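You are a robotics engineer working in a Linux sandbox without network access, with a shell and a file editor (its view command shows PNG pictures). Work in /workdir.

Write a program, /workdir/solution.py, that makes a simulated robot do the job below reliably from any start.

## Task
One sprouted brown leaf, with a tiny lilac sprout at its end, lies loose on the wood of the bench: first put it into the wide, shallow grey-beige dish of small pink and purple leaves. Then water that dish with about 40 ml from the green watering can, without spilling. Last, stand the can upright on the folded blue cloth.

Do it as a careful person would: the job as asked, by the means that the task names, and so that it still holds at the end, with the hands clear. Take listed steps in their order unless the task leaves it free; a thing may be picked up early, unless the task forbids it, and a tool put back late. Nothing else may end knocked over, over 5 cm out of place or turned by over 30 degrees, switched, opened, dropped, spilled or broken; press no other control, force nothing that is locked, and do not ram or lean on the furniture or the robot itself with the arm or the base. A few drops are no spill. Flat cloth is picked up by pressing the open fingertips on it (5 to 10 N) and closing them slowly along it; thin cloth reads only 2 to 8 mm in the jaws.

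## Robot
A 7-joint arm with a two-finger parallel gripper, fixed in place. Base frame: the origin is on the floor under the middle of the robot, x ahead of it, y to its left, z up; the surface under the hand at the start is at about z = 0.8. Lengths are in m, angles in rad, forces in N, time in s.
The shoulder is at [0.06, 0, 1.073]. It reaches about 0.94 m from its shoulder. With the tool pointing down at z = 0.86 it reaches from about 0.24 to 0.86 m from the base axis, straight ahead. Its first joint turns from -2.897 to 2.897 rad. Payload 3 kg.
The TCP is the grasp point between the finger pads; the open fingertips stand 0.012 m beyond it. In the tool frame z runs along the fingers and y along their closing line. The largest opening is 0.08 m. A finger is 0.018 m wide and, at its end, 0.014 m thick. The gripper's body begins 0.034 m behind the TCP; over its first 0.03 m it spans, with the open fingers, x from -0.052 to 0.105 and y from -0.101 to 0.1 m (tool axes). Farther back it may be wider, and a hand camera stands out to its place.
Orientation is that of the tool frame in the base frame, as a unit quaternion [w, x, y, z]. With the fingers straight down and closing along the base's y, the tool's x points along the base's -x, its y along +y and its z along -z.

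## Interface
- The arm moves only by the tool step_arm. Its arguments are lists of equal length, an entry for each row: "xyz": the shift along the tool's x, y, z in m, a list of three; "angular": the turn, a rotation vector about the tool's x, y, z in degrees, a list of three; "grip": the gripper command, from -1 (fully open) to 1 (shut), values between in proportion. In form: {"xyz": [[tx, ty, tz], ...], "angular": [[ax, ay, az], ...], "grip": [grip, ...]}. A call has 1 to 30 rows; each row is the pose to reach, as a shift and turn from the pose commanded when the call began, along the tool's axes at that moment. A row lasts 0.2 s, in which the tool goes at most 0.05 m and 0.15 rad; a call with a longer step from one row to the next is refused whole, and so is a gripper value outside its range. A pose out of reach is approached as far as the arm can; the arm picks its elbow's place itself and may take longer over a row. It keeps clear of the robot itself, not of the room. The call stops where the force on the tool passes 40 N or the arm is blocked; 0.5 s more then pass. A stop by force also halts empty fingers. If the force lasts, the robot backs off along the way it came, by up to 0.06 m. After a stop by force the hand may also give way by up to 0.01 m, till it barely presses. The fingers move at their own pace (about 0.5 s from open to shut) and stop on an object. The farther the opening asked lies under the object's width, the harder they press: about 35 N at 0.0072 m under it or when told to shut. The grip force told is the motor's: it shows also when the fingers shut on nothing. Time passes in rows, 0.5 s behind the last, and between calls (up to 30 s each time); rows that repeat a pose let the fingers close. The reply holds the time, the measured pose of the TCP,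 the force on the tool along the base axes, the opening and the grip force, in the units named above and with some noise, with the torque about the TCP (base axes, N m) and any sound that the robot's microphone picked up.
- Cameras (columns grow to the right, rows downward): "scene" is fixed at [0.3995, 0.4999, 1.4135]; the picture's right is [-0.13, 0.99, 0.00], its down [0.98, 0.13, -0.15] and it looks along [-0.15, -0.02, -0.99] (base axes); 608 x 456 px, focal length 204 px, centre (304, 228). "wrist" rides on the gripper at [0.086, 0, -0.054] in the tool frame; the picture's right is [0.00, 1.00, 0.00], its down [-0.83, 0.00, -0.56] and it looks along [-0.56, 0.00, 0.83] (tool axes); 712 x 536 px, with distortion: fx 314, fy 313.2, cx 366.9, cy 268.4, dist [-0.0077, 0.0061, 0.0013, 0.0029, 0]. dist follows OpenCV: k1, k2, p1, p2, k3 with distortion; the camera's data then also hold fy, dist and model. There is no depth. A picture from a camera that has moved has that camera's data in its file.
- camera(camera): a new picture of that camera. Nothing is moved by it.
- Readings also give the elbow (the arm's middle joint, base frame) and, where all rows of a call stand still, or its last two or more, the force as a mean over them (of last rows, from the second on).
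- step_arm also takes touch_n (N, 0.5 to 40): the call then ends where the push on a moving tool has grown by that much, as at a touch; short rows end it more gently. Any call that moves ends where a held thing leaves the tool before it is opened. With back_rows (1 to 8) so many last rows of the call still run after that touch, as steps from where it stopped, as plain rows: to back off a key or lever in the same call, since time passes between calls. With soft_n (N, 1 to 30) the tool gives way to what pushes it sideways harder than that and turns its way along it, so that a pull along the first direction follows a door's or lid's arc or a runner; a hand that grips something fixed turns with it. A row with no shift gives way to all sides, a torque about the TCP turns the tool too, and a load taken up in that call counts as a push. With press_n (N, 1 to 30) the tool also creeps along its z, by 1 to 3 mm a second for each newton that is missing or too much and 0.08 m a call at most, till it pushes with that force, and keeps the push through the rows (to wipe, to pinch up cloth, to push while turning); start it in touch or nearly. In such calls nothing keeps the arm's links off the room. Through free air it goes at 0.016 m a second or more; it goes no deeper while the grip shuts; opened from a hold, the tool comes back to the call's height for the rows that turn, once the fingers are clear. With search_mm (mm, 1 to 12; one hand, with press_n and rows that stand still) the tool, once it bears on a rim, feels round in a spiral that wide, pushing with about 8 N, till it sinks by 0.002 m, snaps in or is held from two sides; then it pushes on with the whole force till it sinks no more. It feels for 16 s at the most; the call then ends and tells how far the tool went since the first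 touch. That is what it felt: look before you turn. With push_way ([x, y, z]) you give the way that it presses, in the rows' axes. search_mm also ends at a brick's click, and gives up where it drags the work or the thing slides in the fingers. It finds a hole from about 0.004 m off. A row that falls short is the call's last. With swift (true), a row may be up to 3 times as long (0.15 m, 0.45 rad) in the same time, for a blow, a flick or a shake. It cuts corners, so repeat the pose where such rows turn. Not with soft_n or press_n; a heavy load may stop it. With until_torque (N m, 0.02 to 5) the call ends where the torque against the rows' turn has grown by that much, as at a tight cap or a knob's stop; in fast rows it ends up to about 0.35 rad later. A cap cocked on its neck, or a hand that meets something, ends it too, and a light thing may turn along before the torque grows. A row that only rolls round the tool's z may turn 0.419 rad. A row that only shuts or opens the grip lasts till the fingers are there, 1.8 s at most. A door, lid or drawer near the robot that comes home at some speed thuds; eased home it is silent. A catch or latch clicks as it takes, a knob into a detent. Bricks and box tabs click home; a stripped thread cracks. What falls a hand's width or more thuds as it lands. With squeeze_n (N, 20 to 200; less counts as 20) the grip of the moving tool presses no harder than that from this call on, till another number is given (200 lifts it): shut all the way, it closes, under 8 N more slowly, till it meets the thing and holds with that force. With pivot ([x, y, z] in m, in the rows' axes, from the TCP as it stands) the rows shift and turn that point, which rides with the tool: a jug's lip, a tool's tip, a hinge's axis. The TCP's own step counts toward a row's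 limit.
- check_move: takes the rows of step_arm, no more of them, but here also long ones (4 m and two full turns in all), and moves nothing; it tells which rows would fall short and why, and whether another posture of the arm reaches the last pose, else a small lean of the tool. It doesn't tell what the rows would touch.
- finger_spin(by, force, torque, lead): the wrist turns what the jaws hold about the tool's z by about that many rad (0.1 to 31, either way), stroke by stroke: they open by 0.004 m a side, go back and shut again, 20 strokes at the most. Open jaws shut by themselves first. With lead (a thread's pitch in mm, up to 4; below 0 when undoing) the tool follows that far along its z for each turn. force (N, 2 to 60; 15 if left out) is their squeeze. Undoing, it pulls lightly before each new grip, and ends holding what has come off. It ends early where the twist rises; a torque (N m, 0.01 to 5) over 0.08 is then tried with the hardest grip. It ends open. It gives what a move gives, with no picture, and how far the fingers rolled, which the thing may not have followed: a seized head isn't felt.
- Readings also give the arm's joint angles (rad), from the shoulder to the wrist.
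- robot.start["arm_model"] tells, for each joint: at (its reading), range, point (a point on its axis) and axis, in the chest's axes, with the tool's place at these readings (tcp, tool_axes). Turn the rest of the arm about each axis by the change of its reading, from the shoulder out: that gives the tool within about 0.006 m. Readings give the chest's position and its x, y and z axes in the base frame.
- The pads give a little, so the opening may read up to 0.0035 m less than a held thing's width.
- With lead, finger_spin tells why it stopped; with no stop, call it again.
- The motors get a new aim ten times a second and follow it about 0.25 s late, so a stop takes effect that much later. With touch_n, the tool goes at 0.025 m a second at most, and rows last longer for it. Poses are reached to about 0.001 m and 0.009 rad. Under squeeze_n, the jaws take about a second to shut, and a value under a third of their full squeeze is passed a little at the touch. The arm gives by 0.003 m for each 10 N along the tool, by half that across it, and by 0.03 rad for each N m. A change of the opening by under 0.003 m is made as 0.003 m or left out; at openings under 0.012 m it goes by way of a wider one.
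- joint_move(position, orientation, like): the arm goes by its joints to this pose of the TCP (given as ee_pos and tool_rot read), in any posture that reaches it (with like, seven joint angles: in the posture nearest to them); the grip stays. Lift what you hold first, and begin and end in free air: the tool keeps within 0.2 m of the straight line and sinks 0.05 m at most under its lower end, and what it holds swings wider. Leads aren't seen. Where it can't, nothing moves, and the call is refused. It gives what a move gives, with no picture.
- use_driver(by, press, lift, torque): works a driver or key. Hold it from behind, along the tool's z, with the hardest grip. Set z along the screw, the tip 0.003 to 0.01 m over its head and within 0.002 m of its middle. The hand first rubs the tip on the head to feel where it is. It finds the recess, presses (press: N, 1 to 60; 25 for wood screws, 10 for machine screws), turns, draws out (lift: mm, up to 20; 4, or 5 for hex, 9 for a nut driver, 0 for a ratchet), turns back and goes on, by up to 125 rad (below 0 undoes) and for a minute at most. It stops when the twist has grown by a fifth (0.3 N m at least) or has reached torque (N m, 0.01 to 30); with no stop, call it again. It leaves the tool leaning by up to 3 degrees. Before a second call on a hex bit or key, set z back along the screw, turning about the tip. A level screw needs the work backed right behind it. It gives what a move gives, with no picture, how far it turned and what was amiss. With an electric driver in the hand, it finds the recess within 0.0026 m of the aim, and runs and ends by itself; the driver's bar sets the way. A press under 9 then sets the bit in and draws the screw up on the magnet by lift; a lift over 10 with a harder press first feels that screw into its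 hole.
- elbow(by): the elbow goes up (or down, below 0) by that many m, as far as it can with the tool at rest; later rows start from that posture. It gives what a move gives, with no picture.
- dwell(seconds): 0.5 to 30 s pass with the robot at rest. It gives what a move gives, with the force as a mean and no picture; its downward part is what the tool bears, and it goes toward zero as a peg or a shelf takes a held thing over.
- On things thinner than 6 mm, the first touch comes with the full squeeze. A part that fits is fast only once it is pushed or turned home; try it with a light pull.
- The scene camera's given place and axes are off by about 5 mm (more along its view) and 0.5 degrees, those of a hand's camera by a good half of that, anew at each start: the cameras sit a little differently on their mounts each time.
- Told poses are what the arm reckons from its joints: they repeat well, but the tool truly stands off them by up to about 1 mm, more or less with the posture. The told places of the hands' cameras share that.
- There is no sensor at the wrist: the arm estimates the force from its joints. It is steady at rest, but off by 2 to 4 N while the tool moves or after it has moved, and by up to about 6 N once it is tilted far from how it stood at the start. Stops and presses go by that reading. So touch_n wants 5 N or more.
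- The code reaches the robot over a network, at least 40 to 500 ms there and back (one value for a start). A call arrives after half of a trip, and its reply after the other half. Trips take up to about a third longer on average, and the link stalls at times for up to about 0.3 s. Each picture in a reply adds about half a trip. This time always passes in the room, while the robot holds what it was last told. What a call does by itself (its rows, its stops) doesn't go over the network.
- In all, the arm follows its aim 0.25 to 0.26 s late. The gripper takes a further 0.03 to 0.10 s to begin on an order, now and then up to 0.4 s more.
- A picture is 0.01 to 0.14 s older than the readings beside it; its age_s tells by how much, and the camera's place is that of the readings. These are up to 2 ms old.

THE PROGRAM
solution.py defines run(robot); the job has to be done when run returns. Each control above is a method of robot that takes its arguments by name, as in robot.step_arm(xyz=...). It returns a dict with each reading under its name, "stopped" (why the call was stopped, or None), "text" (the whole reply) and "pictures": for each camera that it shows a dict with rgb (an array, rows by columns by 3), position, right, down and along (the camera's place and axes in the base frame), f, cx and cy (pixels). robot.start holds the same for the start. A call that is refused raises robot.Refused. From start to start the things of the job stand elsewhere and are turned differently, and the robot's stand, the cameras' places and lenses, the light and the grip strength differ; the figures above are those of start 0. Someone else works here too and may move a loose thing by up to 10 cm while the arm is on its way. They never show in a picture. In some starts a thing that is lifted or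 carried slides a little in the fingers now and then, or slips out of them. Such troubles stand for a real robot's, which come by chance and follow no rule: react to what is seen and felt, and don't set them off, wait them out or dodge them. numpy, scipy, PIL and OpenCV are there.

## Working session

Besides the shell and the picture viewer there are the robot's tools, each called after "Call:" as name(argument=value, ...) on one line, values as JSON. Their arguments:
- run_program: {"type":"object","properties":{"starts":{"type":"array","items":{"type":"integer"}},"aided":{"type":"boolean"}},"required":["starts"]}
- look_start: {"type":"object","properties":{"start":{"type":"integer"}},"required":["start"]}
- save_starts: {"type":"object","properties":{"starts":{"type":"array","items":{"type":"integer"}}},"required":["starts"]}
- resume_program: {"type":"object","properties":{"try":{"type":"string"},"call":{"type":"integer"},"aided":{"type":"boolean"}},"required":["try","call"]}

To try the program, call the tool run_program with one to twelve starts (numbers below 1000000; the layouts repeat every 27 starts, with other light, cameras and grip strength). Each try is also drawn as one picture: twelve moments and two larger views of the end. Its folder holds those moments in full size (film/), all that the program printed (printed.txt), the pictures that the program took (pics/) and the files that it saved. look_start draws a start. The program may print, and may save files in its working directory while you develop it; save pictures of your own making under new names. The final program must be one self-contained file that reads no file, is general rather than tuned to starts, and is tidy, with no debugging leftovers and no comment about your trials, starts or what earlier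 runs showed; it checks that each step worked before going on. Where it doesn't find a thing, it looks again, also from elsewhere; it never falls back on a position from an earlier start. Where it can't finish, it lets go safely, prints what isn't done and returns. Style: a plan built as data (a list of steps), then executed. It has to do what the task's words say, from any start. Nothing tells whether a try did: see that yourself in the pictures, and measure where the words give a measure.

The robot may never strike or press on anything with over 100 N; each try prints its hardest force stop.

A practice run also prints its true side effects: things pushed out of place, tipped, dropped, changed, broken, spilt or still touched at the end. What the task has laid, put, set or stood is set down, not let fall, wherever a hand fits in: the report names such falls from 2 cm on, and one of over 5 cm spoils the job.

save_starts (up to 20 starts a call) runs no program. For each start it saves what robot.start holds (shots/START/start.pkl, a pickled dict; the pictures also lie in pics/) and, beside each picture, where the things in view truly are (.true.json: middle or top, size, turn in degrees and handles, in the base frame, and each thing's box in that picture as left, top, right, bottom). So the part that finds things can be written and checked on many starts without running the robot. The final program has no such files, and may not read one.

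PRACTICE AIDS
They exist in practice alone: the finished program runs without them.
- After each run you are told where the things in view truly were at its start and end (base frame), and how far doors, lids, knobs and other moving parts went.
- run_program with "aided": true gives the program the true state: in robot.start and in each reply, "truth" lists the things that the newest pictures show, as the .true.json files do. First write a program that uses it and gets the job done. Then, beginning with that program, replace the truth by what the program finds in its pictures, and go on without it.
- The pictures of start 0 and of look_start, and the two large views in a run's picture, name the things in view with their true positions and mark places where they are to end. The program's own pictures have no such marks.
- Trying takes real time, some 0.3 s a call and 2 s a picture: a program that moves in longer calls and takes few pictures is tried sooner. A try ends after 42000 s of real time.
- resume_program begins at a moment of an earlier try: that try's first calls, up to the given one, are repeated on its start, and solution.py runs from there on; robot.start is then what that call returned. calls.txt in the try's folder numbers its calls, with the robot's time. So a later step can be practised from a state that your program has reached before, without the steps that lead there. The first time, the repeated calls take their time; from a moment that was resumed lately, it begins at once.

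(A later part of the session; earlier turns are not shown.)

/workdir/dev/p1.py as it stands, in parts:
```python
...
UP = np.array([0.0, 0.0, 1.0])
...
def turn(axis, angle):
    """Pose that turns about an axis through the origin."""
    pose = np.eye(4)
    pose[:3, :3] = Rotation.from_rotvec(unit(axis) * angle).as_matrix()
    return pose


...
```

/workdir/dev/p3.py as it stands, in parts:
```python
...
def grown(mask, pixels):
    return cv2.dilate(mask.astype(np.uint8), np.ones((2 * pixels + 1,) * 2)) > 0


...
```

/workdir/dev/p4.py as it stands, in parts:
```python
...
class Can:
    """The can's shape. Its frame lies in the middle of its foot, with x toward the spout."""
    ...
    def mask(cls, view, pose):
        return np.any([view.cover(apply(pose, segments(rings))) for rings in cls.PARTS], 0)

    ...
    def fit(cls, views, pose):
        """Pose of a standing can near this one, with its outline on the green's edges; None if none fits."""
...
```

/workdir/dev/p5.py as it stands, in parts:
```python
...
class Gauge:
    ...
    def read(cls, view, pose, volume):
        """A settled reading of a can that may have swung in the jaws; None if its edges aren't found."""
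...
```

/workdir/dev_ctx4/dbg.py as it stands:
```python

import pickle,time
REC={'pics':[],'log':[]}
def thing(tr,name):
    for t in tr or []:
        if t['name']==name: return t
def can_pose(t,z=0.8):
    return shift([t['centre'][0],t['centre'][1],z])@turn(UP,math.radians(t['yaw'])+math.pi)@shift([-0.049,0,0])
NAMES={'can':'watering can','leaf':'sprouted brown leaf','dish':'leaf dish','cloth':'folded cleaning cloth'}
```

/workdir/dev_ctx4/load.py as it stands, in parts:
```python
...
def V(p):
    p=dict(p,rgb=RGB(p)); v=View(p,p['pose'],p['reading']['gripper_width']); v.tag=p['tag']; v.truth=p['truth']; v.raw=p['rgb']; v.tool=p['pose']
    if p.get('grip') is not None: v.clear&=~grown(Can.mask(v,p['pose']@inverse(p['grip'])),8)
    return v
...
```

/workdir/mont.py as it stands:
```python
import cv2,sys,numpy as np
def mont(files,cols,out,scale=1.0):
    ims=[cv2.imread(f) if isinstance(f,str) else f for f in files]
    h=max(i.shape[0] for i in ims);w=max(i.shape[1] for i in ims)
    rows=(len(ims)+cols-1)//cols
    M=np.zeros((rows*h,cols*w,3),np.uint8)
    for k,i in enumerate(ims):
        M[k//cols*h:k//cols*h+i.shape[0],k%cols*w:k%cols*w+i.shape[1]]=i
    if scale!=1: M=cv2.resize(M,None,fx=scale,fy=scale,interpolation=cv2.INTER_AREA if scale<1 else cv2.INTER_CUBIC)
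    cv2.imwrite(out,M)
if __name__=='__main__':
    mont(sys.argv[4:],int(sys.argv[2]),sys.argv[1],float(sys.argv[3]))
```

```bash
cd /workdir && sed -n 290,560p dev/p7.py; cat dev/trace.py; cat mk.sh dev/ed.py dev/sum.py
```

```text
        goals, costs = options(
            lambda short, pitch, yaw: (out @ shift([-short, 0, 0]) @ tips_at(DISH_LEAVES + 0.003, pitch * DEG)
                                       @ turn(UP, yaw)),
            lambda short, pitch, yaw: 20 * short + pitch / 30,
            (0, 0.02, 0.04, 0.06), (0, 7, 14, 21, 28), (0, math.pi))
        goal = goals[self.room.best(np.stack([raised(goals, 0.034), goals, goals @ HOVER], 1), costs, None)]
        self.travel(raised(goal, 0.034))
        return goal

    def lay_leaf(self):
        goal = self.bring_leaf_to_dish()
        if not unmoved(self.dish_before, self.view(), self.places["dish"]):
            self.look_into_dish()
            goal = self.bring_leaf_to_dish()
        self.move([goal], slack=0.012, speed=0.03, touch_n=8)
        self.places["leaf"] = upright(self.arm.pose, BENCH)
        self.let_go(self.arm.width + 0.016)

    def leaf_in_dish(self):
        known = self.held != "leaf" and {"leaf", "dish"} <= self.places.keys()
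        return known and apart(self.places["leaf"], self.places["dish"]) < DISH_RADIUS

    def check_leaf(self):
        """The dish shows something new where the leaf was let go, or else no leaf is left on the bench."""
        if not self.leaf_in_dish():
            raise Trouble("the leaf isn't in the dish")
        self.travel(self.dish_before.tool)
        if changed(self.dish_before, self.view(), upright(self.places["leaf"], DISH_LEAVES)[:3, 3]) < 0.4:
            del self.places["leaf"]
            if self.search("leaf"):
                raise Trouble("the leaf lies beside the dish")

    # The can

    def can_pose(self):
        return self.arm.pose @ inverse(self.grip)

    def droop(self):
        return 0 if self.hang is None else DROOP

    def carrying(self, handle, tilt=None):
        """The tool's pose that has the can's handle at an upright pose, with the can tilted about it."""
        return handle @ turn(Y_AXIS, self.droop() if tilt is None else tilt) @ shift(-Can.HOLD) @ self.grip

    def move_can(self):
        if self.held != "can":
            self.look_at("can")
            self.take(CARRYING_HOLD, lambda: self.arm.jaws(0, rows=6, squeeze_n=20))
        self.park_can()

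    def take_can(self):
        """Takes the can afresh, so that the gauge sees into it; stands it nearer first if need be."""
        if self.held == "can" or not len(self.grips_in_reach(POURING_HOLD)):
            self.move_can()
        self.look_at("can")
        self.take(POURING_HOLD, lambda: self.arm.jaws(0, rows=6, squeeze_n=200))
        self.let_hang()

    def hold_can(self):
        if self.hang is None:
            self.take_can()

    def gauge(self):
        """Notes how the can hangs and how full it is. Gives its tilt, and whether the water was seen."""
        for _ in range(3):
            reading = Gauge.read(self.arm.view(), self.arm.pose @ self.hang, self.volume)
            if reading is not None:
                break
            self.arm.rest(1.0)
        else:
            raise Trouble("the can doesn't hang as it should")
        self.hang = inverse(self.arm.pose) @ reading.pose
        self.grip = handle_grip(Can.HOLD, self.pitch())
        self.volume = reading.volume or self.volume
        return tilt_of(reading.pose), reading.volume is not None

    def pitch(self):
        """How far the hand is pitched against the can that hangs in it."""
        return math.atan2(self.hang[2, 0], -self.hang[2, 2])

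    def tip(self, angle, point=Can.HOLD, lift=0.0):
        """Tips the can's spout down by an angle, about a point of the can."""
        start = raised(self.can_pose(), lift)
        self.move([start @ about(point, turn(Y_AXIS, share * angle)) @ self.grip for share in (0, 0.3, 0.6, 1)],
                  spin=0.2)

    def tip_on(self, angle):
        """Tips on by a few degrees at most, as the can may swing ahead in the jaws."""
        if self.pitch() < 8 * DEG:
            raise Trouble("the can doesn't tip with the hand")
        self.tip(min(angle, 5 * DEG))

    def let_hang(self):
        """Brings the can to the tilt in which it hardly twists in the jaws."""
        can = self.can_pose()
        lack = self.room.surface(can) + 0.225 - apply(can, Can.HOLD)[2]
        if lack > 0:
            self.move([raised(self.arm.pose, lack)], speed=0.05)
        for _ in range(8):
            short = DROOP - self.gauge()[0]
            if short < 2 * DEG:
                break
            self.tip_on(short)
        self.tip(min(short, 0))

    def water_left(self):
        """Millilitres in the can at rest, as a mean of several readings."""
        volumes = []
        for _ in range(4):
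            self.arm.rest(0.8)
            if self.gauge()[1]:
                volumes.append(self.volume)
        if len(volumes) < 3:
            raise Trouble("the water in the can isn't seen")
        return np.median(volumes)

    def bring_can_to_dish(self):
        self.look_at("dish")
        dish = self.places["dish"]
        out = upright(dish, BENCH + 0.25) @ turn(UP, bearing(dish[:3, 3] - self.room.foot))
        handles, costs = options(lambda way, short: out @ turn(UP, way * DEG) @ shift([-0.172 - short, 0, 0]),
                                 lambda way, short: abs(way) / 60 + 15 * short,
                                 range(-50, 31, 10), (0.01, 0.025, 0.04, 0.055))
        tilts = DROOP, Water.onset(max(self.volume - DOSE, 5)) + 3 * DEG
        paths = np.stack([self.carrying(handles, tilt) for tilt in tilts], 1)
        self.travel(paths[self.room.best(paths, costs, self.grip), 0])

    def tip_to_brink(self):
        """Tips the can till the water stands just under the spout's lip, and measures it there."""
        for _ in range(12):
            self.arm.rest(0.8)
            tilt, seen = self.gauge()
            short = Water.onset(self.volume if seen else self.water_left()) - 2.5 * DEG - tilt
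            if short < 0.7 * DEG:
                self.volume = self.water_left()
                self.full = self.full or self.volume
                return
            self.tip_on(short)
        raise Trouble("the can doesn't tip with the hand")

    def pour(self):
        """Tips on in small steps, each time till the flow ends, and back once the dose is out."""
        goal, volumes, waited = self.full - DOSE, [self.volume] * 2, 3
        for _ in range(150):
            tilt, seen = self.gauge()
            volumes.append(self.volume)
            flow = max(volumes[-3] - volumes[-1], 0) / 2
            if self.volume - 0.6 * flow < goal + 1.5 or not seen or tilt > Water.onset(max(goal, 5)) + 3 * DEG:
                break
            if waited >= 3 and flow < 0.6:
                step = np.clip((self.volume - goal) / 45, 0.15, 0.7) * DEG
                self.tip_on(max(step, Water.onset(self.volume) - 2 * DEG - tilt))
                waited = 0
            self.arm.rest(0.6)
            waited += 1
        self.tip(-4 * DEG)
        self.poured = self.full - self.water_left()
        self.let_hang()

    def check_water(self):
        if self.poured < 0.85 * DOSE:
            raise Trouble("the dish hasn't got its water")
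        print(f"Poured {self.poured:.0f} ml.")

    def set_down(self, goals, costs):
        """Stands the can at the best of these poses, toe first and by touch, and lets go."""
        leaning, standing = goals @ about(Can.TOE, turn(Y_AXIS, self.droop())) @ self.grip, goals @ self.grip
        paths = np.stack([raised(leaning, 0.03), leaning, standing, standing @ HOVER], 1)
        self.travel(paths[self.room.best(paths, costs, self.grip), 0])
        level = goals[0, 2, 3]

        def clearance():
            return apply(self.can_pose(), Can.SKIN)[:, 2].min() - level

        for _ in range(6):
            self.arm.follow([raised(self.arm.pose, -clearance() - 0.008)], speed=0.012, touch_n=7)
            self.check_hold()
            tilt = 0 if self.hang is None else self.gauge()[0]
            if abs(tilt) > 2.5 * DEG:
                self.tip(-tilt, point=np.sign(tilt) * Can.TOE, lift=0.003)
            elif clearance() < 0.012:
                break
        if clearance() > 0.02:
            raise Trouble("the can doesn't get down onto its place")
        self.room.note("can", upright(self.can_pose(), level))
        self.let_go()

    def park_can(self):
        """Stands the can on bare wood, where it can be taken for pouring."""
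        spots, here = self.room.free_spots(), self.can_pose()
        if not len(spots):
            spots = self.places["can"][None, :3, 3]
        goals, costs = options(lambda spot, way: shift(spot) @ turn(UP, way * DEG),
                               lambda spot, way: (3 * math.dist(spot, spots.mean(0))
                                                  + 0.1 * abs(wrap(way * DEG - bearing(here[:3, 0])))),
                               spots, range(0, 360, 30))
        if "leaf" in self.places and not self.leaf_in_dish():
            to_leaf = (inverse(goals) @ self.places["leaf"])[:, None, :2, 3] - Can.CORE[:, :2]
            costs += 50 * np.maximum(0.17 - np.linalg.norm(to_leaf, axis=2).min(1), 0)
        self.set_down(goals, costs + self.room.rate(POURING_HOLD.paths(goals[:, None])[:, 0], POURING_HOLD.grips[0]))

    def stand_can(self):
        self.look_at("cloth")
        self.set_down(*options(lambda way: self.places["cloth"] @ turn(UP, way * DEG) @ shift([-0.008, 0, 0]),
                               lambda way: 0, range(0, 360, 10)))

    def check_can(self):
        if self.held or "can" not in self.places:
            raise Trouble("the can isn't on the cloth")
        view = self.look_at("can")
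        if not on_cloth(view, self.places["can"]):
            raise Trouble("the can doesn't stand in the middle of the cloth")


# --------------------------------------------------------------------- the plan

@dataclass(frozen=True)
class Step:
    aim: str
    things: tuple
    actions: tuple
    check: Callable
    tries: int = 6


PLAN = [
    Step("put the leaf into the dish", ("dish", "leaf"),
         (Job.look_into_dish, Job.pick_leaf, Job.lay_leaf), Job.check_leaf),
    Step("water the dish", ("dish", "can"),
         (Job.take_can, Job.bring_can_to_dish, Job.tip_to_brink, Job.pour), Job.check_water),
    Step("stand the can on the cloth", ("can", "cloth"),
         (Job.hold_can, Job.stand_can), Job.check_can),
]


def attempt(robot, job, *actions):
    """Runs the actions in turn. Tells whether all of them worked."""
    try:
        for action in actions:
            action(job)
    except (Trouble, robot.Refused) as trouble:
        print(f"Trouble: {trouble}.")
        return False
    return True


def carry_out(robot, job, step):
    for _ in range(step.tries):
        if not attempt(robot, job, methodcaller("locate", *step.things), *step.actions):
            attempt(robot, job, Job.recover)
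        if attempt(robot, job, step.check):
            return True
    return False


def run(robot):
    job = Job(robot)
    attempt(robot, job, methodcaller("locate", *THINGS))
    for number, step in enumerate(PLAN):
        if not carry_out(robot, job, step):
            attempt(robot, job, Job.put_away)
            print("Not done: " + "; ".join(left.aim for left in PLAN[number:]) + ".")
            return
    print("Done.")

LOG=open('log.txt','w'); STACK=[]; JOB=[]
np.set_printoptions(precision=3,suppress=True,linewidth=200)
def log(*a): print('%6.1f'%JOB[0].arm.reading['clock'],' '*len(STACK),*a,file=LOG,flush=True)
def ps(P): return 'None' if P is None else '(%.3f %.3f %.3f h%.0f)'%(*P[:3,3],bearing(P[:3,0])/DEG)
def wrapm(cls,name,after=None,enter=False):
    f=getattr(cls,name)
    def g(self,*a,**k):
        if enter: name=='search' and all(x in self.places for x in a) or log('>',name,*[getattr(x,'thing',x) for x in a if isinstance(x,(str,Hold))])
        STACK.append(name)
        try: r=f(self,*a,**k)
        except Trouble as e:
            if not hasattr(e,'told'): e.told=1; log('!!',name,e)
            raise
        finally: STACK.pop()
        if after: after(self,r,*a,**k)
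        return r
    setattr(cls,name,g)
def err(name,P):
    t=thing(REC['pics'][-1].get('truth'),NAMES[name])
    if not t or P is None: return ''
    T=can_pose(t) if name=='can' else shift(t['centre'])@turn(UP,t['yaw']*DEG)
    return 'err %s %.0f'%(np.round(apply(inverse(T),P[:3,3])[:2]*1000),wrap(bearing(P[:3,0])-bearing(T[:3,0]))/DEG)
for n in 'search let_hang lift_can look_into_dish move_can check_water bring_leaf_to_dish look_at take let_go recover put_away pick_leaf lay_leaf take_can bring_can_to_dish tip_to_brink pour set_down park_can stand_can check_can check_leaf'.split():
    if hasattr(Job,n): wrapm(Job,n,enter=True)
wrapm(Job,'find',lambda s,r,name,*a: log('find',name,r and ps(s.places[name]),r and err(name,s.places[name]),'share %.2f'%Can.share if name=='can' and r else find_dish.last if name=='dish' else ''))
wrapm(Job,'sight',lambda s,r,name: log('sight',name,r,ps(s.places[name]),err(name,s.places[name]),'share %.2f'%Can.share if name=='can' else ''))
wrapm(Job,'gauge',lambda s,r: log('gauge tilt %.1f V %.1f %s pitch %.1f off %s Fz %s'%(r[0]/DEG,s.volume,'' if r[1] else 'UNSEEN',math.atan2(s.hang[2,0],-s.hang[2,2])/DEG,np.round((inverse(s.hang)[:3,3]-s.grip[:3,3])*1000),s.arm.reading.get('mean force',[0,0,None])[2])))
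wrapm(Job,'tip',lambda s,r,a,**k: log('tip %.2f'%(a/DEG),k or ''))
wrapm(Job,'travel',lambda s,r,g: log('travel',np.round(s.room.polar(g)/[DEG,.01,.01,DEG,DEG,DEG]),'route %d cost %.2f len %.2f'%s.room.last,'q',np.round(s.arm.joints,2)))
wrapm(Room,'ranked',lambda s,r,p,*a: log('ranked',len(r),'of',len(p),r[:1] and int(r[0]),np.round(s.last,2)))
wrapm(Arm,'send',lambda s,r,p,**k: (not r or k) and log('send',r,k,'z %.4f aim %.4f'%(s.pose[2,3],p[-1][2,3]),'w',s.width,s.reading['gripper_force'],'F',s.reading['ft_force'],s.reading['stopped'] or '',[x for x in s.reading if 'reach' in x or 'sound' in x or 'hear' in x] or ''))
wrapm(Job,'pinch_leaf',lambda s,r: log('pinch',s.arm.width,s.arm.squeeze))
wrapm(Job,'holding',lambda s,r: s.held=='leaf' and log('holding',r,s.arm.width,s.arm.squeeze))
_re=Arm.raise_elbow
def re_(s):
    q=s.joints; P=s.pose; _re(s)
    if abs(q[2])>0.35: log('elbow',np.round(s.joints,2),np.round(gap(P,s.pose),4),s.reading['stopped'] or '')
Arm.raise_elbow=re_
_oc=on_cloth
def on_cloth(view,can):
    blue = np.where(grown(Can.mask(view, can), 2), np.nan, view.blue)
    log('on_cloth',np.array([mean_seen(view.sample(blue, [*can[:2, 3], CLOTH_TOP] + circle(r, 72))) for r in (0.06,0.07,0.08,0.14,0.155)])); return _oc(view,can)
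_ch=changed
def changed(*a):
    r=_ch(*a); log('changed',r); return r
PLAN=[Step(s.aim,s.things,tuple(getattr(Job,a.__name__) for a in s.actions),getattr(Job,s.check.__name__),s.tries) for s in PLAN]
_run=run; _init=Job.__init__
def init(self,robot):
    _init(self,robot); JOB.append(self); cam=robot.camera
    def camera(**k):
        res=cam(**k); p=dict(res['pictures'][k['camera']]); A=self.arm
        p.update(truth=res.get('truth'),tag='/'.join(STACK),pose=A.pose,reading={k:v for k,v in A.reading.items() if k not in('pictures','truth')},grip=self.grip,hang=self.hang,volume=self.volume,places=dict(self.places))
        p['n']=len(REC['pics']); p['rgb']=cv2.imencode('.png',np.asarray(p['rgb']))[1] if 'pour' not in STACK or len(REC['pics'])%4==0 else None
        REC['pics'].append(p); return res
    robot.camera=camera
Job.__init__=init
def run(robot):
    try: _run(robot)
    finally:
        REC['bare']=JOB[0].room.bare; pickle.dump(REC,open('rec.pkl','wb'))
#!/bin/bash
cat dev/p[0-9].py dev/dbg.py "$@" > solution.py
def sub(f,a,b,n=1):
    f=f'dev/{f}.py'; s=open(f).read(); assert s.count(a)>=1,(f,a); open(f,'w').write(s.replace(a,b) if n==0 else s.replace(a,b,n))
def between(f,a,b,new):
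    f=f'dev/{f}.py'; s=open(f).read(); i=s.index(a); j=s.index(b,i) if b else len(s); open(f,'w').write(s[:i]+new+s[j:])
"""compact per-run summary from log.txt"""
import sys,glob,re,numpy as np
for f in sorted(glob.glob(f'runs/{sys.argv[1]}_start*/log.txt')):
    L=open(f).read().split('\n'); G=[l for l in L if 'gauge tilt' in l]
    V=[float(re.search(r'V ([\d.]+)',l)[1]) for l in G if 'UNSEEN' not in l]; P=[float(re.search(r'pitch (-?[\d.]+)',l)[1]) for l in G]
    c=lambda k:sum(k in l for l in L); num=lambda k,r:[re.search(r,l)[1] for l in L if k in l and re.search(r,l)]
    cost=max(map(float,num('travel',r'cost ([\d.]+)')),default=0)
    print(f.split('_start')[1].split('/')[0],'V %.0f'%(V[0] if V else 0),'pitch %.0f..%.0f'%(min(P,default=0),max(P,default=0)),'unseen',c('UNSEEN'),'surv',sum('travel' in l for l in L[:next((k for k,l in enumerate(L) if 'look_into' in l),0)]),'park',c('> park_can'),'dishlooks',c('> look_into'),'notfound',c('False False'),'sightF',c('sight leaf False'),c('sight can False'),'pinch',num('pinch',r'pinch [\d.]+ ([\d.]+)'),'chg',num('changed',r'changed ([\d.]{1,4})'),'cost',cost,'!!',c('!!'))
```

```bash
cd /workdir && cat dev/show.py dev/load.py dev/t10.py; sed -n 1,95p runs/029_start120/log.txt | cut -c1-220
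```

```text
exec(open('dev/load.py').read())
d=pickle.load(open(f'runs/{sys.argv[1]}/rec.pkl','rb'))
if len(sys.argv)==2: print([(p['n'],p['reading']['clock'],p['tag']) for p in d['pics'] if p['rgb'] is not None]); sys.exit()
ims=[]
for t in sys.argv[4:]:
    t,_,k=t.partition('+'); n=min(d['pics'],key=lambda p:abs(p['reading']['clock']-float(t)))['n']+int(k or 0); p=d['pics'][n]
    im=RGB(p)[...,::-1].copy(); cv2.putText(im,'%d %.1f %s'%(n,p['reading']['clock'],p['tag']),(5,20),0,0.6,(0,255,255),2); ims.append(im)
mont(ims,int(sys.argv[2]),'v/a.png',float(sys.argv[3]))
import glob,sys,time
for f in sorted(glob.glob('dev/p[0-9].py')): exec(compile(open(f).read(),f,'exec'))
exec(open('dev/dbg.py').read())
sys.path.insert(0,'.')
from mont import mont
def RGB(p): return p['rgb'] if p['rgb'].ndim==3 else cv2.imdecode(p['rgb'],1)
def V(p):
    p=dict(p,rgb=RGB(p)); v=View(p,p['pose'],p['reading']['gripper_width']); v.tag=p['tag']; v.truth=p['truth']; v.raw=p['rgb']; v.tool=p['pose']
    if p.get('grip') is not None: v.clear&=~grown(Can.mask(v,p['pose']@inverse(p['grip'])),8)
    return v
DS=[0,1,2,3,4,5,6,7,8,9,11,12]
def ds(s,run='007'): return pickle.load(open(f'runs/{run}_start{s}/rec.pkl','rb'))
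def u8(x,lo,hi): return cv2.cvtColor(np.clip((np.nan_to_num(x)-lo)/(hi-lo)*255,0,255).astype('u1'),cv2.COLOR_GRAY2BGR)
exec(open('dev/load.py').read())
import json
np.set_printoptions(precision=2,suppress=True)
class R: pass
for s in range(27):
    st=pickle.load(open(f'shots/{s}/start.pkl','rb')); r=R(); r.start=st; J=Job(r)
    tr=json.load(open(f'shots/{s}/pics/000_scene.true.json'))['things']+json.load(open(f'shots/{s}/pics/000_wrist.true.json'))['things']
    t=thing(tr,NAMES['leaf'])
    if not t: continue
    J.room.bare[:]=True
    J.places['can']=can_pose(thing(tr,NAMES['can'])); J.places['dish']=shift(thing(tr,NAMES['dish'])['centre'])
    J.places['leaf']=shift([*t['centre'][:2],0.8])@turn(UP,(t['yaw']+139)*DEG)@shift([0.004,0.001,0])
    g=J.grips_in_reach('leaf',*LEAF_GRIPS); 
    if not len(g): print(s,"none"); continue
    k=[i for i,x in enumerate(LEAF_GRIPS[0]) if np.allclose(x,g[0])][0]
    P=J.places['leaf']@g[0]
    print(s,t['tilt'],t['size'],list(product((90, -90), (6, 0, 12), (0, -10, 10, -20, 20)))[k],J.room.last,'crowd',J.room.crowding(np.array([P,P@HOVER]),None))
   0.0  > search dish leaf can cloth
   4.0   travel [80. 39. 42. 80.  0.  0.] route 0 cost 0.30 len 0.30 q [ 1.64 -0.56 -0.18  2.23 -0.1   1.46  0.1 ]
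   4.0   find dish (0.289 0.823 0.800 h0)  [1.    0.541 0.429 0.216]
   4.0   find leaf (0.336 0.524 0.800 h-128)  
   4.0   find can (0.655 0.528 0.800 h-157)  share 0.99
   4.0   find cloth (0.209 0.343 0.820 h0)  
   4.0  > look_into_dish
   4.0   > look_at dish
   4.0    ranked 6 of 20 1 [0.3  0.68 0.69]
   8.3    travel [74. 75. 26. 74. -0. -6.] route 0 cost 0.41 len 0.41 q [ 1.48  0.65 -0.27  1.2   0.18  1.21 -0.08]
   8.3    find dish (0.286 0.823 0.800 h0)  [1.    0.705 0.436 0.202]
   8.3  > pick_leaf
   8.3   ranked 20 of 30 15 [0.18 0.21 0.66]
   8.3   > take leaf
   8.3    ranked 20 of 30 15 [0.18 0.21 0.66]
  12.3    travel [ 62.  60.   9. 148.   0.   0.] route 0 cost 0.37 len 0.37 q [ 1.2   0.39 -0.12  2.04  0.08  0.7  -1.56]
  12.3    sight leaf True (0.338 0.523 0.800 h-127)  
  16.3    send True {'touch_n': 12} z 0.8129 aim 0.8135 w 0.0799 0.1 F [-1.5, 2.0, -2.4]  
  17.4     send False {} z 0.8132 aim 0.8129 w 0.0488 3.2 F [-1.2, 2.0, -2.0] stopped in row 1: the held thing left the tool; the commanded pose is now the measured one 
  19.9     send False {} z 0.8136 aim 0.8133 w 0.0482 0.1 F [-1.5, 1.9, -2.4] stopped in row 1: the held thing left the tool; the commanded pose is now the measured one 
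  21.4    pinch 0.0482 7.8
  21.4    holding True 0.0482 7.8
  28.3    holding False 0.0479 0.0
  28.3    !! take the leaf isn't in the fingers
  28.3  > recover
  32.4   holding False 0.0479 0.1
  32.4   > let_go
  36.4  > check_leaf
  36.4   !! check_leaf the leaf isn't in the dish
  36.4  > look_into_dish
  36.4   > look_at dish
  36.4    ranked 6 of 20 1 [0.32 0.63 0.73]
  40.2    travel [75. 75. 26. 75. -0. -6.] route 0 cost 0.36 len 0.36 q [ 1.46  0.64 -0.23  1.21  0.14  1.2  -0.07]
  40.2    find dish (0.286 0.823 0.800 h0)  [1.    0.691 0.433 0.206]
  40.2  > pick_leaf
  40.2   ranked 24 of 30 0 [0.11 0.33 0.58]
  40.2   > take leaf
  40.2    ranked 24 of 30 0 [0.11 0.33 0.58]
  43.4    travel [62. 60.  9. 65.  0.  0.] route 0 cost 0.27 len 0.27 q [ 1.42  0.42 -0.34  2.04  0.2   0.72 -0.18]
  43.4    sight leaf False (0.335 0.523 0.800 h-128)  
  43.4    ranked 20 of 30 15 [0.14 0.19 0.63]
  48.4    travel [ 62.  60.   9. 148.   0.   0.] route 7 cost 0.41 len 0.41 q [ 1.22  0.39 -0.14  2.05  0.08  0.7  -1.55]
  48.4    sight leaf True (0.335 0.522 0.800 h-130)  
  52.4    send True {'touch_n': 12} z 0.8134 aim 0.8135 w 0.0799 0.1 F [-0.4, 1.2, 0.4]  
  53.5     send False {} z 0.8135 aim 0.8134 w 0.0502 1.1 F [-0.5, 1.3, 0.5] stopped in row 1: the held thing left the tool; the commanded pose is now the measured one 
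  55.9     send False {} z 0.8136 aim 0.8135 w 0.0479 0.1 F [-0.6, 1.2, 0.4] stopped in row 1: the held thing left the tool; the commanded pose is now the measured one 
  57.4    pinch 0.0482 1.8
  57.4    holding True 0.0482 1.8
  63.8    holding False 0.0479 0.0
  63.8    !! take the leaf isn't in the fingers
  63.8  > recover
  67.9   holding False 0.0479 0.1
  67.9   > let_go
  71.9  > check_leaf
  71.9   !! check_leaf the leaf isn't in the dish
  71.9  > look_into_dish
  71.9   > look_at dish
  71.9    ranked 6 of 20 1 [0.31 0.63 0.72]
  75.7    travel [75. 75. 26. 75. -0. -6.] route 0 cost 0.35 len 0.35 q [ 1.48  0.64 -0.26  1.21  0.16  1.2  -0.07]
  75.7    find dish (0.286 0.820 0.800 h0)  [1.    0.672 0.449 0.228]
  75.7  > pick_leaf
  75.7   ranked 24 of 30 0 [0.11 0.33 0.58]
  75.7   > take leaf
  75.7    ranked 24 of 30 0 [0.11 0.33 0.58]
  78.9     elbow [ 1.44  0.42 -0.36  2.04  0.22  0.72 -0.15] [0. 0.] 
  78.9    travel [62. 60.  9. 62.  0.  0.] route 0 cost 0.27 len 0.27 q [ 1.44  0.42 -0.36  2.04  0.22  0.72 -0.15]
  78.9    sight leaf False (0.333 0.520 0.800 h-128)  
  78.9    ranked 20 of 30 15 [0.15 0.19 0.63]
  83.9    travel [ 62.  59.   9. 148.   0.   0.] route 7 cost 0.42 len 0.42 q [ 1.25  0.38 -0.16  2.06  0.09  0.7  -1.55]
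  83.9    sight leaf True (0.334 0.519 0.800 h-129)  
  88.0    send True {'touch_n': 12} z 0.8136 aim 0.8135 w 0.0799 0.1 F [-1.1, 3.3, -1.1]  
  89.0     send False {} z 0.8133 aim 0.8136 w 0.0502 1.5 F [-0.4, 1.4, -1.4] stopped in row 1: the held thing left the tool; the commanded pose is now the measured one 
  90.6    pinch 0.0498 1.4
  90.6    holding True 0.0498 1.4
  92.9    holding True 0.0498 0.9
  92.9  > lay_leaf
  92.9   > bring_leaf_to_dish
  92.9    ranked 30 of 40 15 [2.72 2.77 2.85]
  98.6     holding True 0.0498 1.0
  98.6    travel [ 75.  83.   8. 255.  -0.  14.] route 1 cost 0.52 len 0.49 q [ 1.18  1.07  0.22  0.98 -0.24  0.87 -3.05]
 101.2   send True {'touch_n': 8} z 0.8452 aim 0.8448 w 0.0498 0.7 F [-1.1, 1.1, -0.5]  
 101.2   holding True 0.0498 0.7
 101.2   > let_go
 106.5  > check_leaf
 115.1   travel [75. 75. 26. 74. -0. -6.] route 0 cost 0.65 len 0.65 q [ 1.48  0.65 -0.26  1.21  0.17  1.21 -0.07]
 115.1   changed 1.0
 115.1  > take_can
 115.1   ranked 0 of 3 [] [206.05 206.59 207.18]
 115.1   > move_can
 115.1    > look_at can
 115.1     ranked 10 of 20 1 [0.23 0.6  0.6 ]
 120.0      elbow [ 1.17  0.27 -0.5   1.54  0.14  1.26 -0.09] [0.    0.003] 
 120.0     travel [43. 66. 36. 43. -0. -6.] route 0 cost 0.38 len 0.38 q [ 1.17  0.27 -0.5   1.54  0.14  1.26 -0.09]
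 120.0     find can (0.653 0.530 0.800 h27)  share 0.62
 120.0    > take can
```

```bash
cd /workdir && python dev/show.py 029_start120 3 0.9 12.3 48.4 83.9 && sed -n 95,135p runs/029_start120/log.txt | cut -c1-200; sed -n 1,30p runs/029_start120/calls.txt | cut -c1-200
```

```text
 120.0    > take can
 120.0     ranked 80 of 286 168 [0.3  0.63 1.13]
 123.2      elbow [ 1.04  0.77 -0.5   1.1   0.33  1.18  0.13] [0. 0.] 
 123.2     travel [ 42.  78.  25.  27.  -0. -10.] route 0 cost 0.17 len 0.17 q [ 1.04  0.77 -0.5   1.1   0.33  1.18  0.13]
 123.2     sight can True (0.653 0.530 0.800 h25)  share 0.61
 127.3     send True {'touch_n': 12} z 0.9782 aim 0.9780 w 0.0799 0.0 F [0.2, -0.3, 0.6]  
 131.2     send True {'squeeze_n': 20} z 0.9781 aim 0.9782 w 0.0162 17.7 F [1.2, -0.5, 1.0]  
 133.4    > park_can
 133.4     > set_down
 133.4      ranked 306 of 612 337 [0.49 0.49 0.52]
 140.6       elbow [ 1.48  0.37 -0.43  1.82  0.08  0.83  0.51] [0. 0.] 
 140.6      travel [ 61.  67.  21.  30.   0. -10.] route 11 cost 4.08 len 0.69 q [ 1.48  0.37 -0.43  1.82  0.08  0.83  0.51]
 144.9      send False {'touch_n': 7} z 0.9778 aim 0.9702 w 0.0162 18.4 F [-0.7, -0.2, -2.1] stopped in row 18: the force on the tool changed by as much as was asked; the commanded pose now lies on th
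 144.9      > let_go
 149.0   > look_at can
 149.0    ranked 15 of 20 1 [0.22 0.39 0.55]
 151.6     elbow [ 1.4   0.07 -0.37  1.78  0.03  1.2  -0.02] [0. 0.] 
 151.6    travel [59. 60. 36. 59. -0. -6.] route 0 cost 0.16 len 0.16 q [ 1.4   0.07 -0.37  1.78  0.03  1.2  -0.02]
 151.6    find can (0.379 0.584 0.800 h-150)  share 0.88
 151.6   > take can
 151.6    ranked 1 of 3 0 [  0.25 201.92 202.52]
 154.7     elbow [ 1.15  0.9  -0.37  0.75  0.39  1.78  0.39] [0. 0.] 
 154.7    travel [59. 72. 25. 30. -0. 16.] route 0 cost 0.30 len 0.21 q [ 1.15  0.9  -0.37  0.75  0.39  1.78  0.39]
 154.7    sight can True (0.379 0.585 0.800 h-150)  share 0.60
 158.8    send True {'touch_n': 12} z 0.9743 aim 0.9751 w 0.0799 0.0 F [1.2, 3.3, -0.1]  
 161.0    send True {'squeeze_n': 200} z 0.9749 aim 0.9743 w 0.0158 30.3 F [2.4, 2.2, 2.4]  
 164.4   > let_hang
 165.6    gauge tilt 21.5 V 340.2  pitch 15.5 off [ 0.  2. -5.] Fz None
 166.9    tip 0.00 
 166.9  > bring_can_to_dish
 166.9   > look_at dish
 166.9    ranked 14 of 48 29 [0.07 0.08 0.11]
 169.1     elbow [ 1.58  0.36 -0.49  1.66  0.11  1.08  0.55] [0. 0.] 
 169.1    travel [65. 67. 27. 30.  0. -7.] route 0 cost 0.07 len 0.07 q [ 1.58  0.36 -0.49  1.66  0.11  1.08  0.55]
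 169.1    gauge tilt 22.1 V 332.1  pitch 15.6 off [ 1.  2. -6.] Fz None
 169.1    find dish (0.286 0.820 0.800 h0)  [0.7   0.71  0.475 0.207]
 169.1   ranked 27 of 36 20 [0.61 0.75 0.76]
 180.5   travel [ 75.  67.  25. 255.   0.  -6.] route 0 cost 0.85 len 0.79 q [ 1.24  0.46  0.08  1.46 -0.04  1.33 -3.11]
 180.5  > tip_to_brink
 181.8   gauge tilt 21.4 V 336.5  pitch 15.1 off [ 1.  0. -5.] Fz -4.7
 184.1   tip 5.00 
1 4.0 s step_arm
2 4.0 s camera
3 8.3 s step_arm
4 8.3 s camera
5 12.3 s step_arm
6 12.3 s camera
7 16.3 s step_arm
8 17.4 s step_arm
9 18.9 s dwell
10 19.9 s step_arm
11 21.4 s dwell
12 24.1 s step_arm
13 25.1 s dwell
14 26.2 s dwell
15 27.2 s dwell
16 28.3 s dwell
17 29.3 s dwell
18 30.4 s dwell
19 31.4 s dwell
20 32.4 s dwell
21 34.0 s step_arm
22 36.4 s step_arm
23 40.2 s step_arm
24 40.2 s camera
25 43.4 s step_arm
26 43.6 s camera
27 48.4 s step_arm
28 48.4 s camera
29 52.4 s step_arm
30 53.5 s step_arm
```

View /workdir/v/a.png

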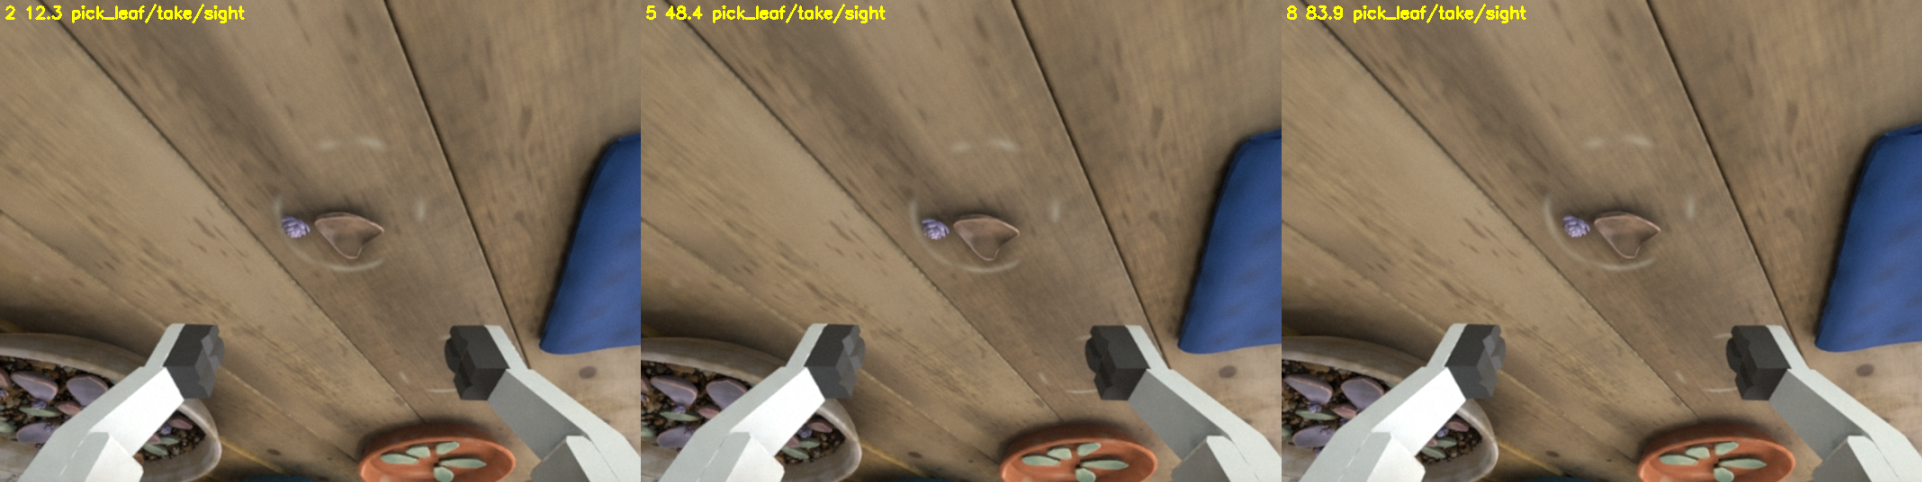

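```bash
cd /workdir && python dev/show.py 029_start120 3 0.9 120.0 123.2 151.6 && grep -h "find can\|sight can" runs/029_start*/log.txt runs/027_start*/log.txt | cut -c1-120 | awk '{print $NF}' | sort | uniq -c | tr '\n' ';'; cat dev/dbg.py
```

```text
      1 0.47;      1 0.50;      1 0.53;      1 0.56;      1 0.58;      2 0.60;      2 0.61;      2 0.62;      2 0.63;      1 0.64;      1 0.65;      2 0.66;      2 0.68;      3 0.70;      1 0.71;      1 0.72;      1 0.74;      2 0.75;      4 0.76;      3 0.77;      3 0.78;      3 0.79;      1 0.80;      3 0.81;      4 0.82;      1 0.83;      3 0.84;      2 0.85;      2 0.86;      3 0.88;      2 0.89;      4 0.90;      2 0.91;      3 0.92;      6 0.93;      4 0.94;      4 0.95;      2 0.97;      1 0.98;      3 0.99;      1 1.00;      6 False;
import pickle,time
REC={'pics':[],'log':[]}
def thing(tr,name):
    for t in tr or []:
        if t['name']==name: return t
def can_pose(t,z=0.8):
    return shift([t['centre'][0],t['centre'][1],z])@turn(UP,math.radians(t['yaw'])+math.pi)@shift([-0.049,0,0])
NAMES={'can':'watering can','leaf':'sprouted brown leaf','dish':'leaf dish','cloth':'folded cleaning cloth'}
```

View /workdir/v/a.png

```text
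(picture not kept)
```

```bash
cd /workdir && ls runs | sed 's/_start.*//' | sort | uniq -c | tr '\n' ';'; ls runs/029_start120; nproc; cat > dev/t20.py <<'EOF'
exec(open('dev/load.py').read())
import re
np.set_printoptions(precision=2,suppress=True)
from multiprocessing import Pool
def work(f):
    out=[]
    d=pickle.load(open(f,'rb'))
    for p in d['pics']:
        if p['rgb'] is None or p.get('grip') is not None: continue
        tag=p['tag']
        if not ('can' in tag and (tag.endswith('look_at') or tag.endswith('sight'))): continue
        pl=p['places'].get('can')
        if pl is None: continue
        v=V(p)
        res=[]
        for fl in (0,math.pi):
            P=Can.fit([v],pl@turn(UP,fl))
            if P is None: res.append((0,0,0)); continue
            m=Can.mask(v,P)&v.clear
            g=v.green&v.clear
            n,lab=cv2.connectedComponents(grown(g,1).astype('u1'))
            ids=np.unique(lab[m&g]); own=np.isin(lab,ids)&g
            res.append((Can.share,(m&g).sum()/max((m|own).sum(),1),(m&g).sum()/max(m.sum(),1)))
        out.append('%s %d %s same %s flip %s'%(f.split('/')[1],p['n'],tag[-28:],np.array(res[0]),np.array(res[1])))
    return out
with Pool(4) as P:
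    for o in P.map(work,sorted(glob.glob('runs/029_start*/rec.pkl')+glob.glob('runs/027_start*/rec.pkl'))): print('\n'.join(o))
EOF
OMP_NUM_THREADS=1 python dev/t20.py | cut -c1-130
```

```text
      1 003;      1 004;      1 005;      1 006;     12 007;      3 008;     10 009;      1 010;      1 011;      1 012;      4 013;      1 014;      1 015;      1 016;      1 017;      1 018;      1 019;      1 020;      1 021;      3 022;      1 023;      1 024;      3 025;      4 026;      4 027;      3 028;     12 029;calls.txt
film
film.png
log.txt
pics
printed.txt
rec.pkl
solution.py
2
027_start13 6 take_can/look_at same [0.96 0.81 0.83] flip [0 0 0]
027_start13 7 take_can/take/sight same [0.76 0.75 0.75] flip [0.58 0.65 0.65]
027_start13 58 check_can/look_at same [0.65 0.78 0.79] flip [0 0 0]
027_start13 59 check_can/look_at same [0.6  0.73 0.75] flip [0 0 0]
027_start16 5 take_can/look_at same [0.84 0.9  0.91] flip [0 0 0]
027_start16 6 take_can/take/sight same [0.7  0.78 0.79] flip [0.53 0.67 0.68]
027_start16 42 check_can/look_at same [0.84 0.8  0.8 ] flip [0.41 0.49 0.59]
027_start16 43 check_can/look_at same [0.79 0.78 0.79] flip [0 0 0]
027_start26 5 take_can/look_at same [0.7  0.83 0.84] flip [0 0 0]
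027_start26 6 take_can/take/sight same [0.66 0.76 0.76] flip [0.56 0.64 0.66]
027_start26 19 take_can/look_at same [0.83 0.79 0.8 ] flip [0 0 0]
027_start26 20 take_can/take/sight same [0.77 0.75 0.75] flip [0.55 0.62 0.65]
027_start26 33 take_can/look_at same [0.71 0.8  0.8 ] flip [0 0 0]
027_start26 34 take_can/take/sight same [0.78 0.75 0.75] flip [0.55 0.62 0.65]
027_start26 76 check_can/look_at same [0.65 0.76 0.77] flip [0.4  0.49 0.58]
027_start26 77 check_can/look_at same [0.57 0.73 0.75] flip [0 0 0]
027_start26 79 stand_can/look_at same [0.59 0.73 0.74] flip [0 0 0]
027_start26 81 stand_can/look_at same [0.85 0.66 0.7 ] flip [0 0 0]
027_start26 83 stand_can/look_at same [0.76 0.7  0.73] flip [0 0 0]
027_start26 85 stand_can/look_at same [0.87 0.66 0.7 ] flip [0 0 0]
027_start26 87 stand_can/look_at same [0.6  0.72 0.74] flip [0 0 0]
027_start8 6 an/move_can/lift_can/look_at same [0.83 0.9  0.91] flip [0 0 0]
027_start8 7 move_can/lift_can/take/sight same [0.79 0.87 0.88] flip [0.47 0.7  0.8 ]
027_start8 8 take_can/look_at same [0.9  0.85 0.87] flip [0 0 0]
027_start8 9 take_can/take/sight same [0.77 0.78 0.79] flip [0.5  0.67 0.68]
027_start8 54 check_can/look_at same [0.99 0.88 0.88] flip [0.65 0.66 0.7 ]
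027_start8 55 check_can/look_at same [0.97 0.95 0.96] flip [0.55 0.66 0.68]
029_start108 5 take_can/move_can/look_at same [0.74 0.9  0.92] flip [0 0 0]
029_start108 6 take_can/move_can/take/sight same [0.66 0.77 0.77] flip [0.49 0.58 0.64]
029_start108 7 take_can/move_can/look_at same [0.78 0.91 0.92] flip [0 0 0]
029_start108 9 take_can/move_can/look_at same [0.76 0.9  0.91] flip [0 0 0]
029_start108 10 take_can/move_can/take/sight same [0.63 0.77 0.77] flip [0 0 0]
029_start108 11 take_can/move_can/look_at same [0.81 0.91 0.91] flip [0.47 0.68 0.84]
029_start108 12 take_can/move_can/take/sight same [0.58 0.76 0.76] flip [0 0 0]
029_start108 13 take_can/look_at same [0.76 0.84 0.85] flip [0 0 0]
029_start108 14 take_can/take/sight same [0.78 0.78 0.78] flip [0.6  0.67 0.67]
029_start108 60 check_can/look_at same [0.75 0.79 0.8 ] flip [0.41 0.5  0.59]
029_start109 5 take_can/move_can/look_at same [0.98 0.83 0.83] flip [0.49 0.59 0.63]
029_start109 6 take_can/move_can/take/sight same [0.81 0.86 0.86] flip [0.67 0.75 0.79]
029_start109 7 take_can/look_at same [0.9  0.87 0.87] flip [0.7  0.68 0.72]
029_start109 8 take_can/take/sight same [0.81 0.76 0.76] flip [0.61 0.64 0.65]
029_start109 52 check_can/look_at same [0.73 0.78 0.79] flip [0 0 0]
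029_start110 2 pick_leaf/move_can/look_at same [0.89 0.9  0.9 ] flip [0.55 0.67 0.83]
029_start110 3 ick_leaf/move_can/take/sight same [0.76 0.85 0.85] flip [0.61 0.74 0.8 ]
029_start110 7 take_can/look_at same [0.78 0.88 0.89] flip [0 0 0]
029_start110 8 take_can/take/sight same [0.74 0.79 0.79] flip [0.63 0.67 0.69]
029_start110 46 check_can/look_at same [0.9  0.85 0.85] flip [0.5  0.6  0.64]
029_start111 5 take_can/look_at same [0.78 0.89 0.9 ] flip [0 0 0]
029_start111 6 take_can/take/sight same [0.8  0.79 0.79] flip [0.58 0.67 0.68]
029_start111 56 check_can/look_at same [0.83 0.83 0.83] flip [0.45 0.57 0.62]
029_start112 5 take_can/move_can/look_at same [0.91 0.85 0.85] flip [0 0 0]
029_start112 6 take_can/move_can/take/sight same [0.91 0.85 0.86] flip [0.61 0.73 0.79]
029_start112 7 take_can/look_at same [0.9  0.82 0.84] flip [0 0 0]
029_start112 8 take_can/take/sight same [0.6  0.77 0.78] flip [0.42 0.64 0.67]
029_start112 41 check_can/look_at same [0.9  0.81 0.81] flip [0 0 0]
029_start113 5 take_can/move_can/look_at same [0.98 0.86 0.86] flip [0.51 0.6  0.65]
029_start113 6 take_can/move_can/take/sight same [0.93 0.89 0.9 ] flip [0.73 0.83 0.86]
029_start113 7 take_can/look_at same [0.86 0.82 0.83] flip [0 0 0]
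029_start113 8 take_can/take/sight same [0.63 0.76 0.78] flip [0.65 0.66 0.67]
029_start113 64 check_can/look_at same [0.88 0.84 0.84] flip [0.49 0.58 0.63]
029_start114 5 take_can/look_at same [0.93 0.9  0.91] flip [0 0 0]
029_start114 6 take_can/take/sight same [0.5  0.76 0.79] flip [0 0 0]
029_start114 54 check_can/look_at same [0.96 0.83 0.84] flip [0 0 0]
029_start115 6 take_can/move_can/look_at same [0.9  0.88 0.93] flip [0 0 0]
029_start115 7 take_can/move_can/take/sight same [0.7  0.85 0.88] flip [0.49 0.71 0.78]
029_start115 8 take_can/look_at same [0.9  0.87 0.88] flip [0 0 0]
029_start115 9 take_can/take/sight same [0.47 0.77 0.79] flip [0 0 0]
029_start115 48 check_can/look_at same [0.95 0.81 0.82] flip [0 0 0]
029_start117 6 take_can/move_can/look_at same [0.8  0.94 0.96] flip [0 0 0]
029_start117 7 take_can/move_can/take/sight same [0.82 0.89 0.89] flip [0.4  0.68 0.82]
029_start117 8 take_can/look_at same [0.97 0.87 0.87] flip [0.57 0.63 0.67]
029_start117 9 take_can/take/sight same [0.62 0.77 0.77] flip [0.46 0.64 0.67]
029_start117 48 check_can/look_at same [0.95 0.8  0.81] flip [0 0 0]
029_start118 5 take_can/look_at same [0.56 0.81 0.83] flip [0 0 0]
029_start118 6 take_can/take/sight same [0.53 0.76 0.76] flip [0.43 0.66 0.66]
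029_start118 54 check_can/look_at same [0.61 0.77 0.78] flip [0 0 0]
029_start119 6 take_can/look_at same [0.88 0.89 0.9 ] flip [0 0 0]
029_start119 7 take_can/take/sight same [0.64 0.77 0.79] flip [0.4  0.64 0.68]
029_start119 51 check_can/look_at same [0.85 0.75 0.76] flip [0 0 0]
029_start120 11 take_can/move_can/look_at same [0.9  0.89 0.89] flip [0.6  0.7  0.84]
029_start120 12 take_can/move_can/take/sight same [0.61 0.81 0.85] flip [0.82 0.87 0.88]
029_start120 13 take_can/look_at same [0.47 0.56 0.74] flip [0.88 0.85 0.86]
029_start120 14 take_can/take/sight same [0.6  0.77 0.79] flip [0 0 0]
029_start120 58 check_can/look_at same [0.85 0.8  0.81] flip [0 0 0]
```

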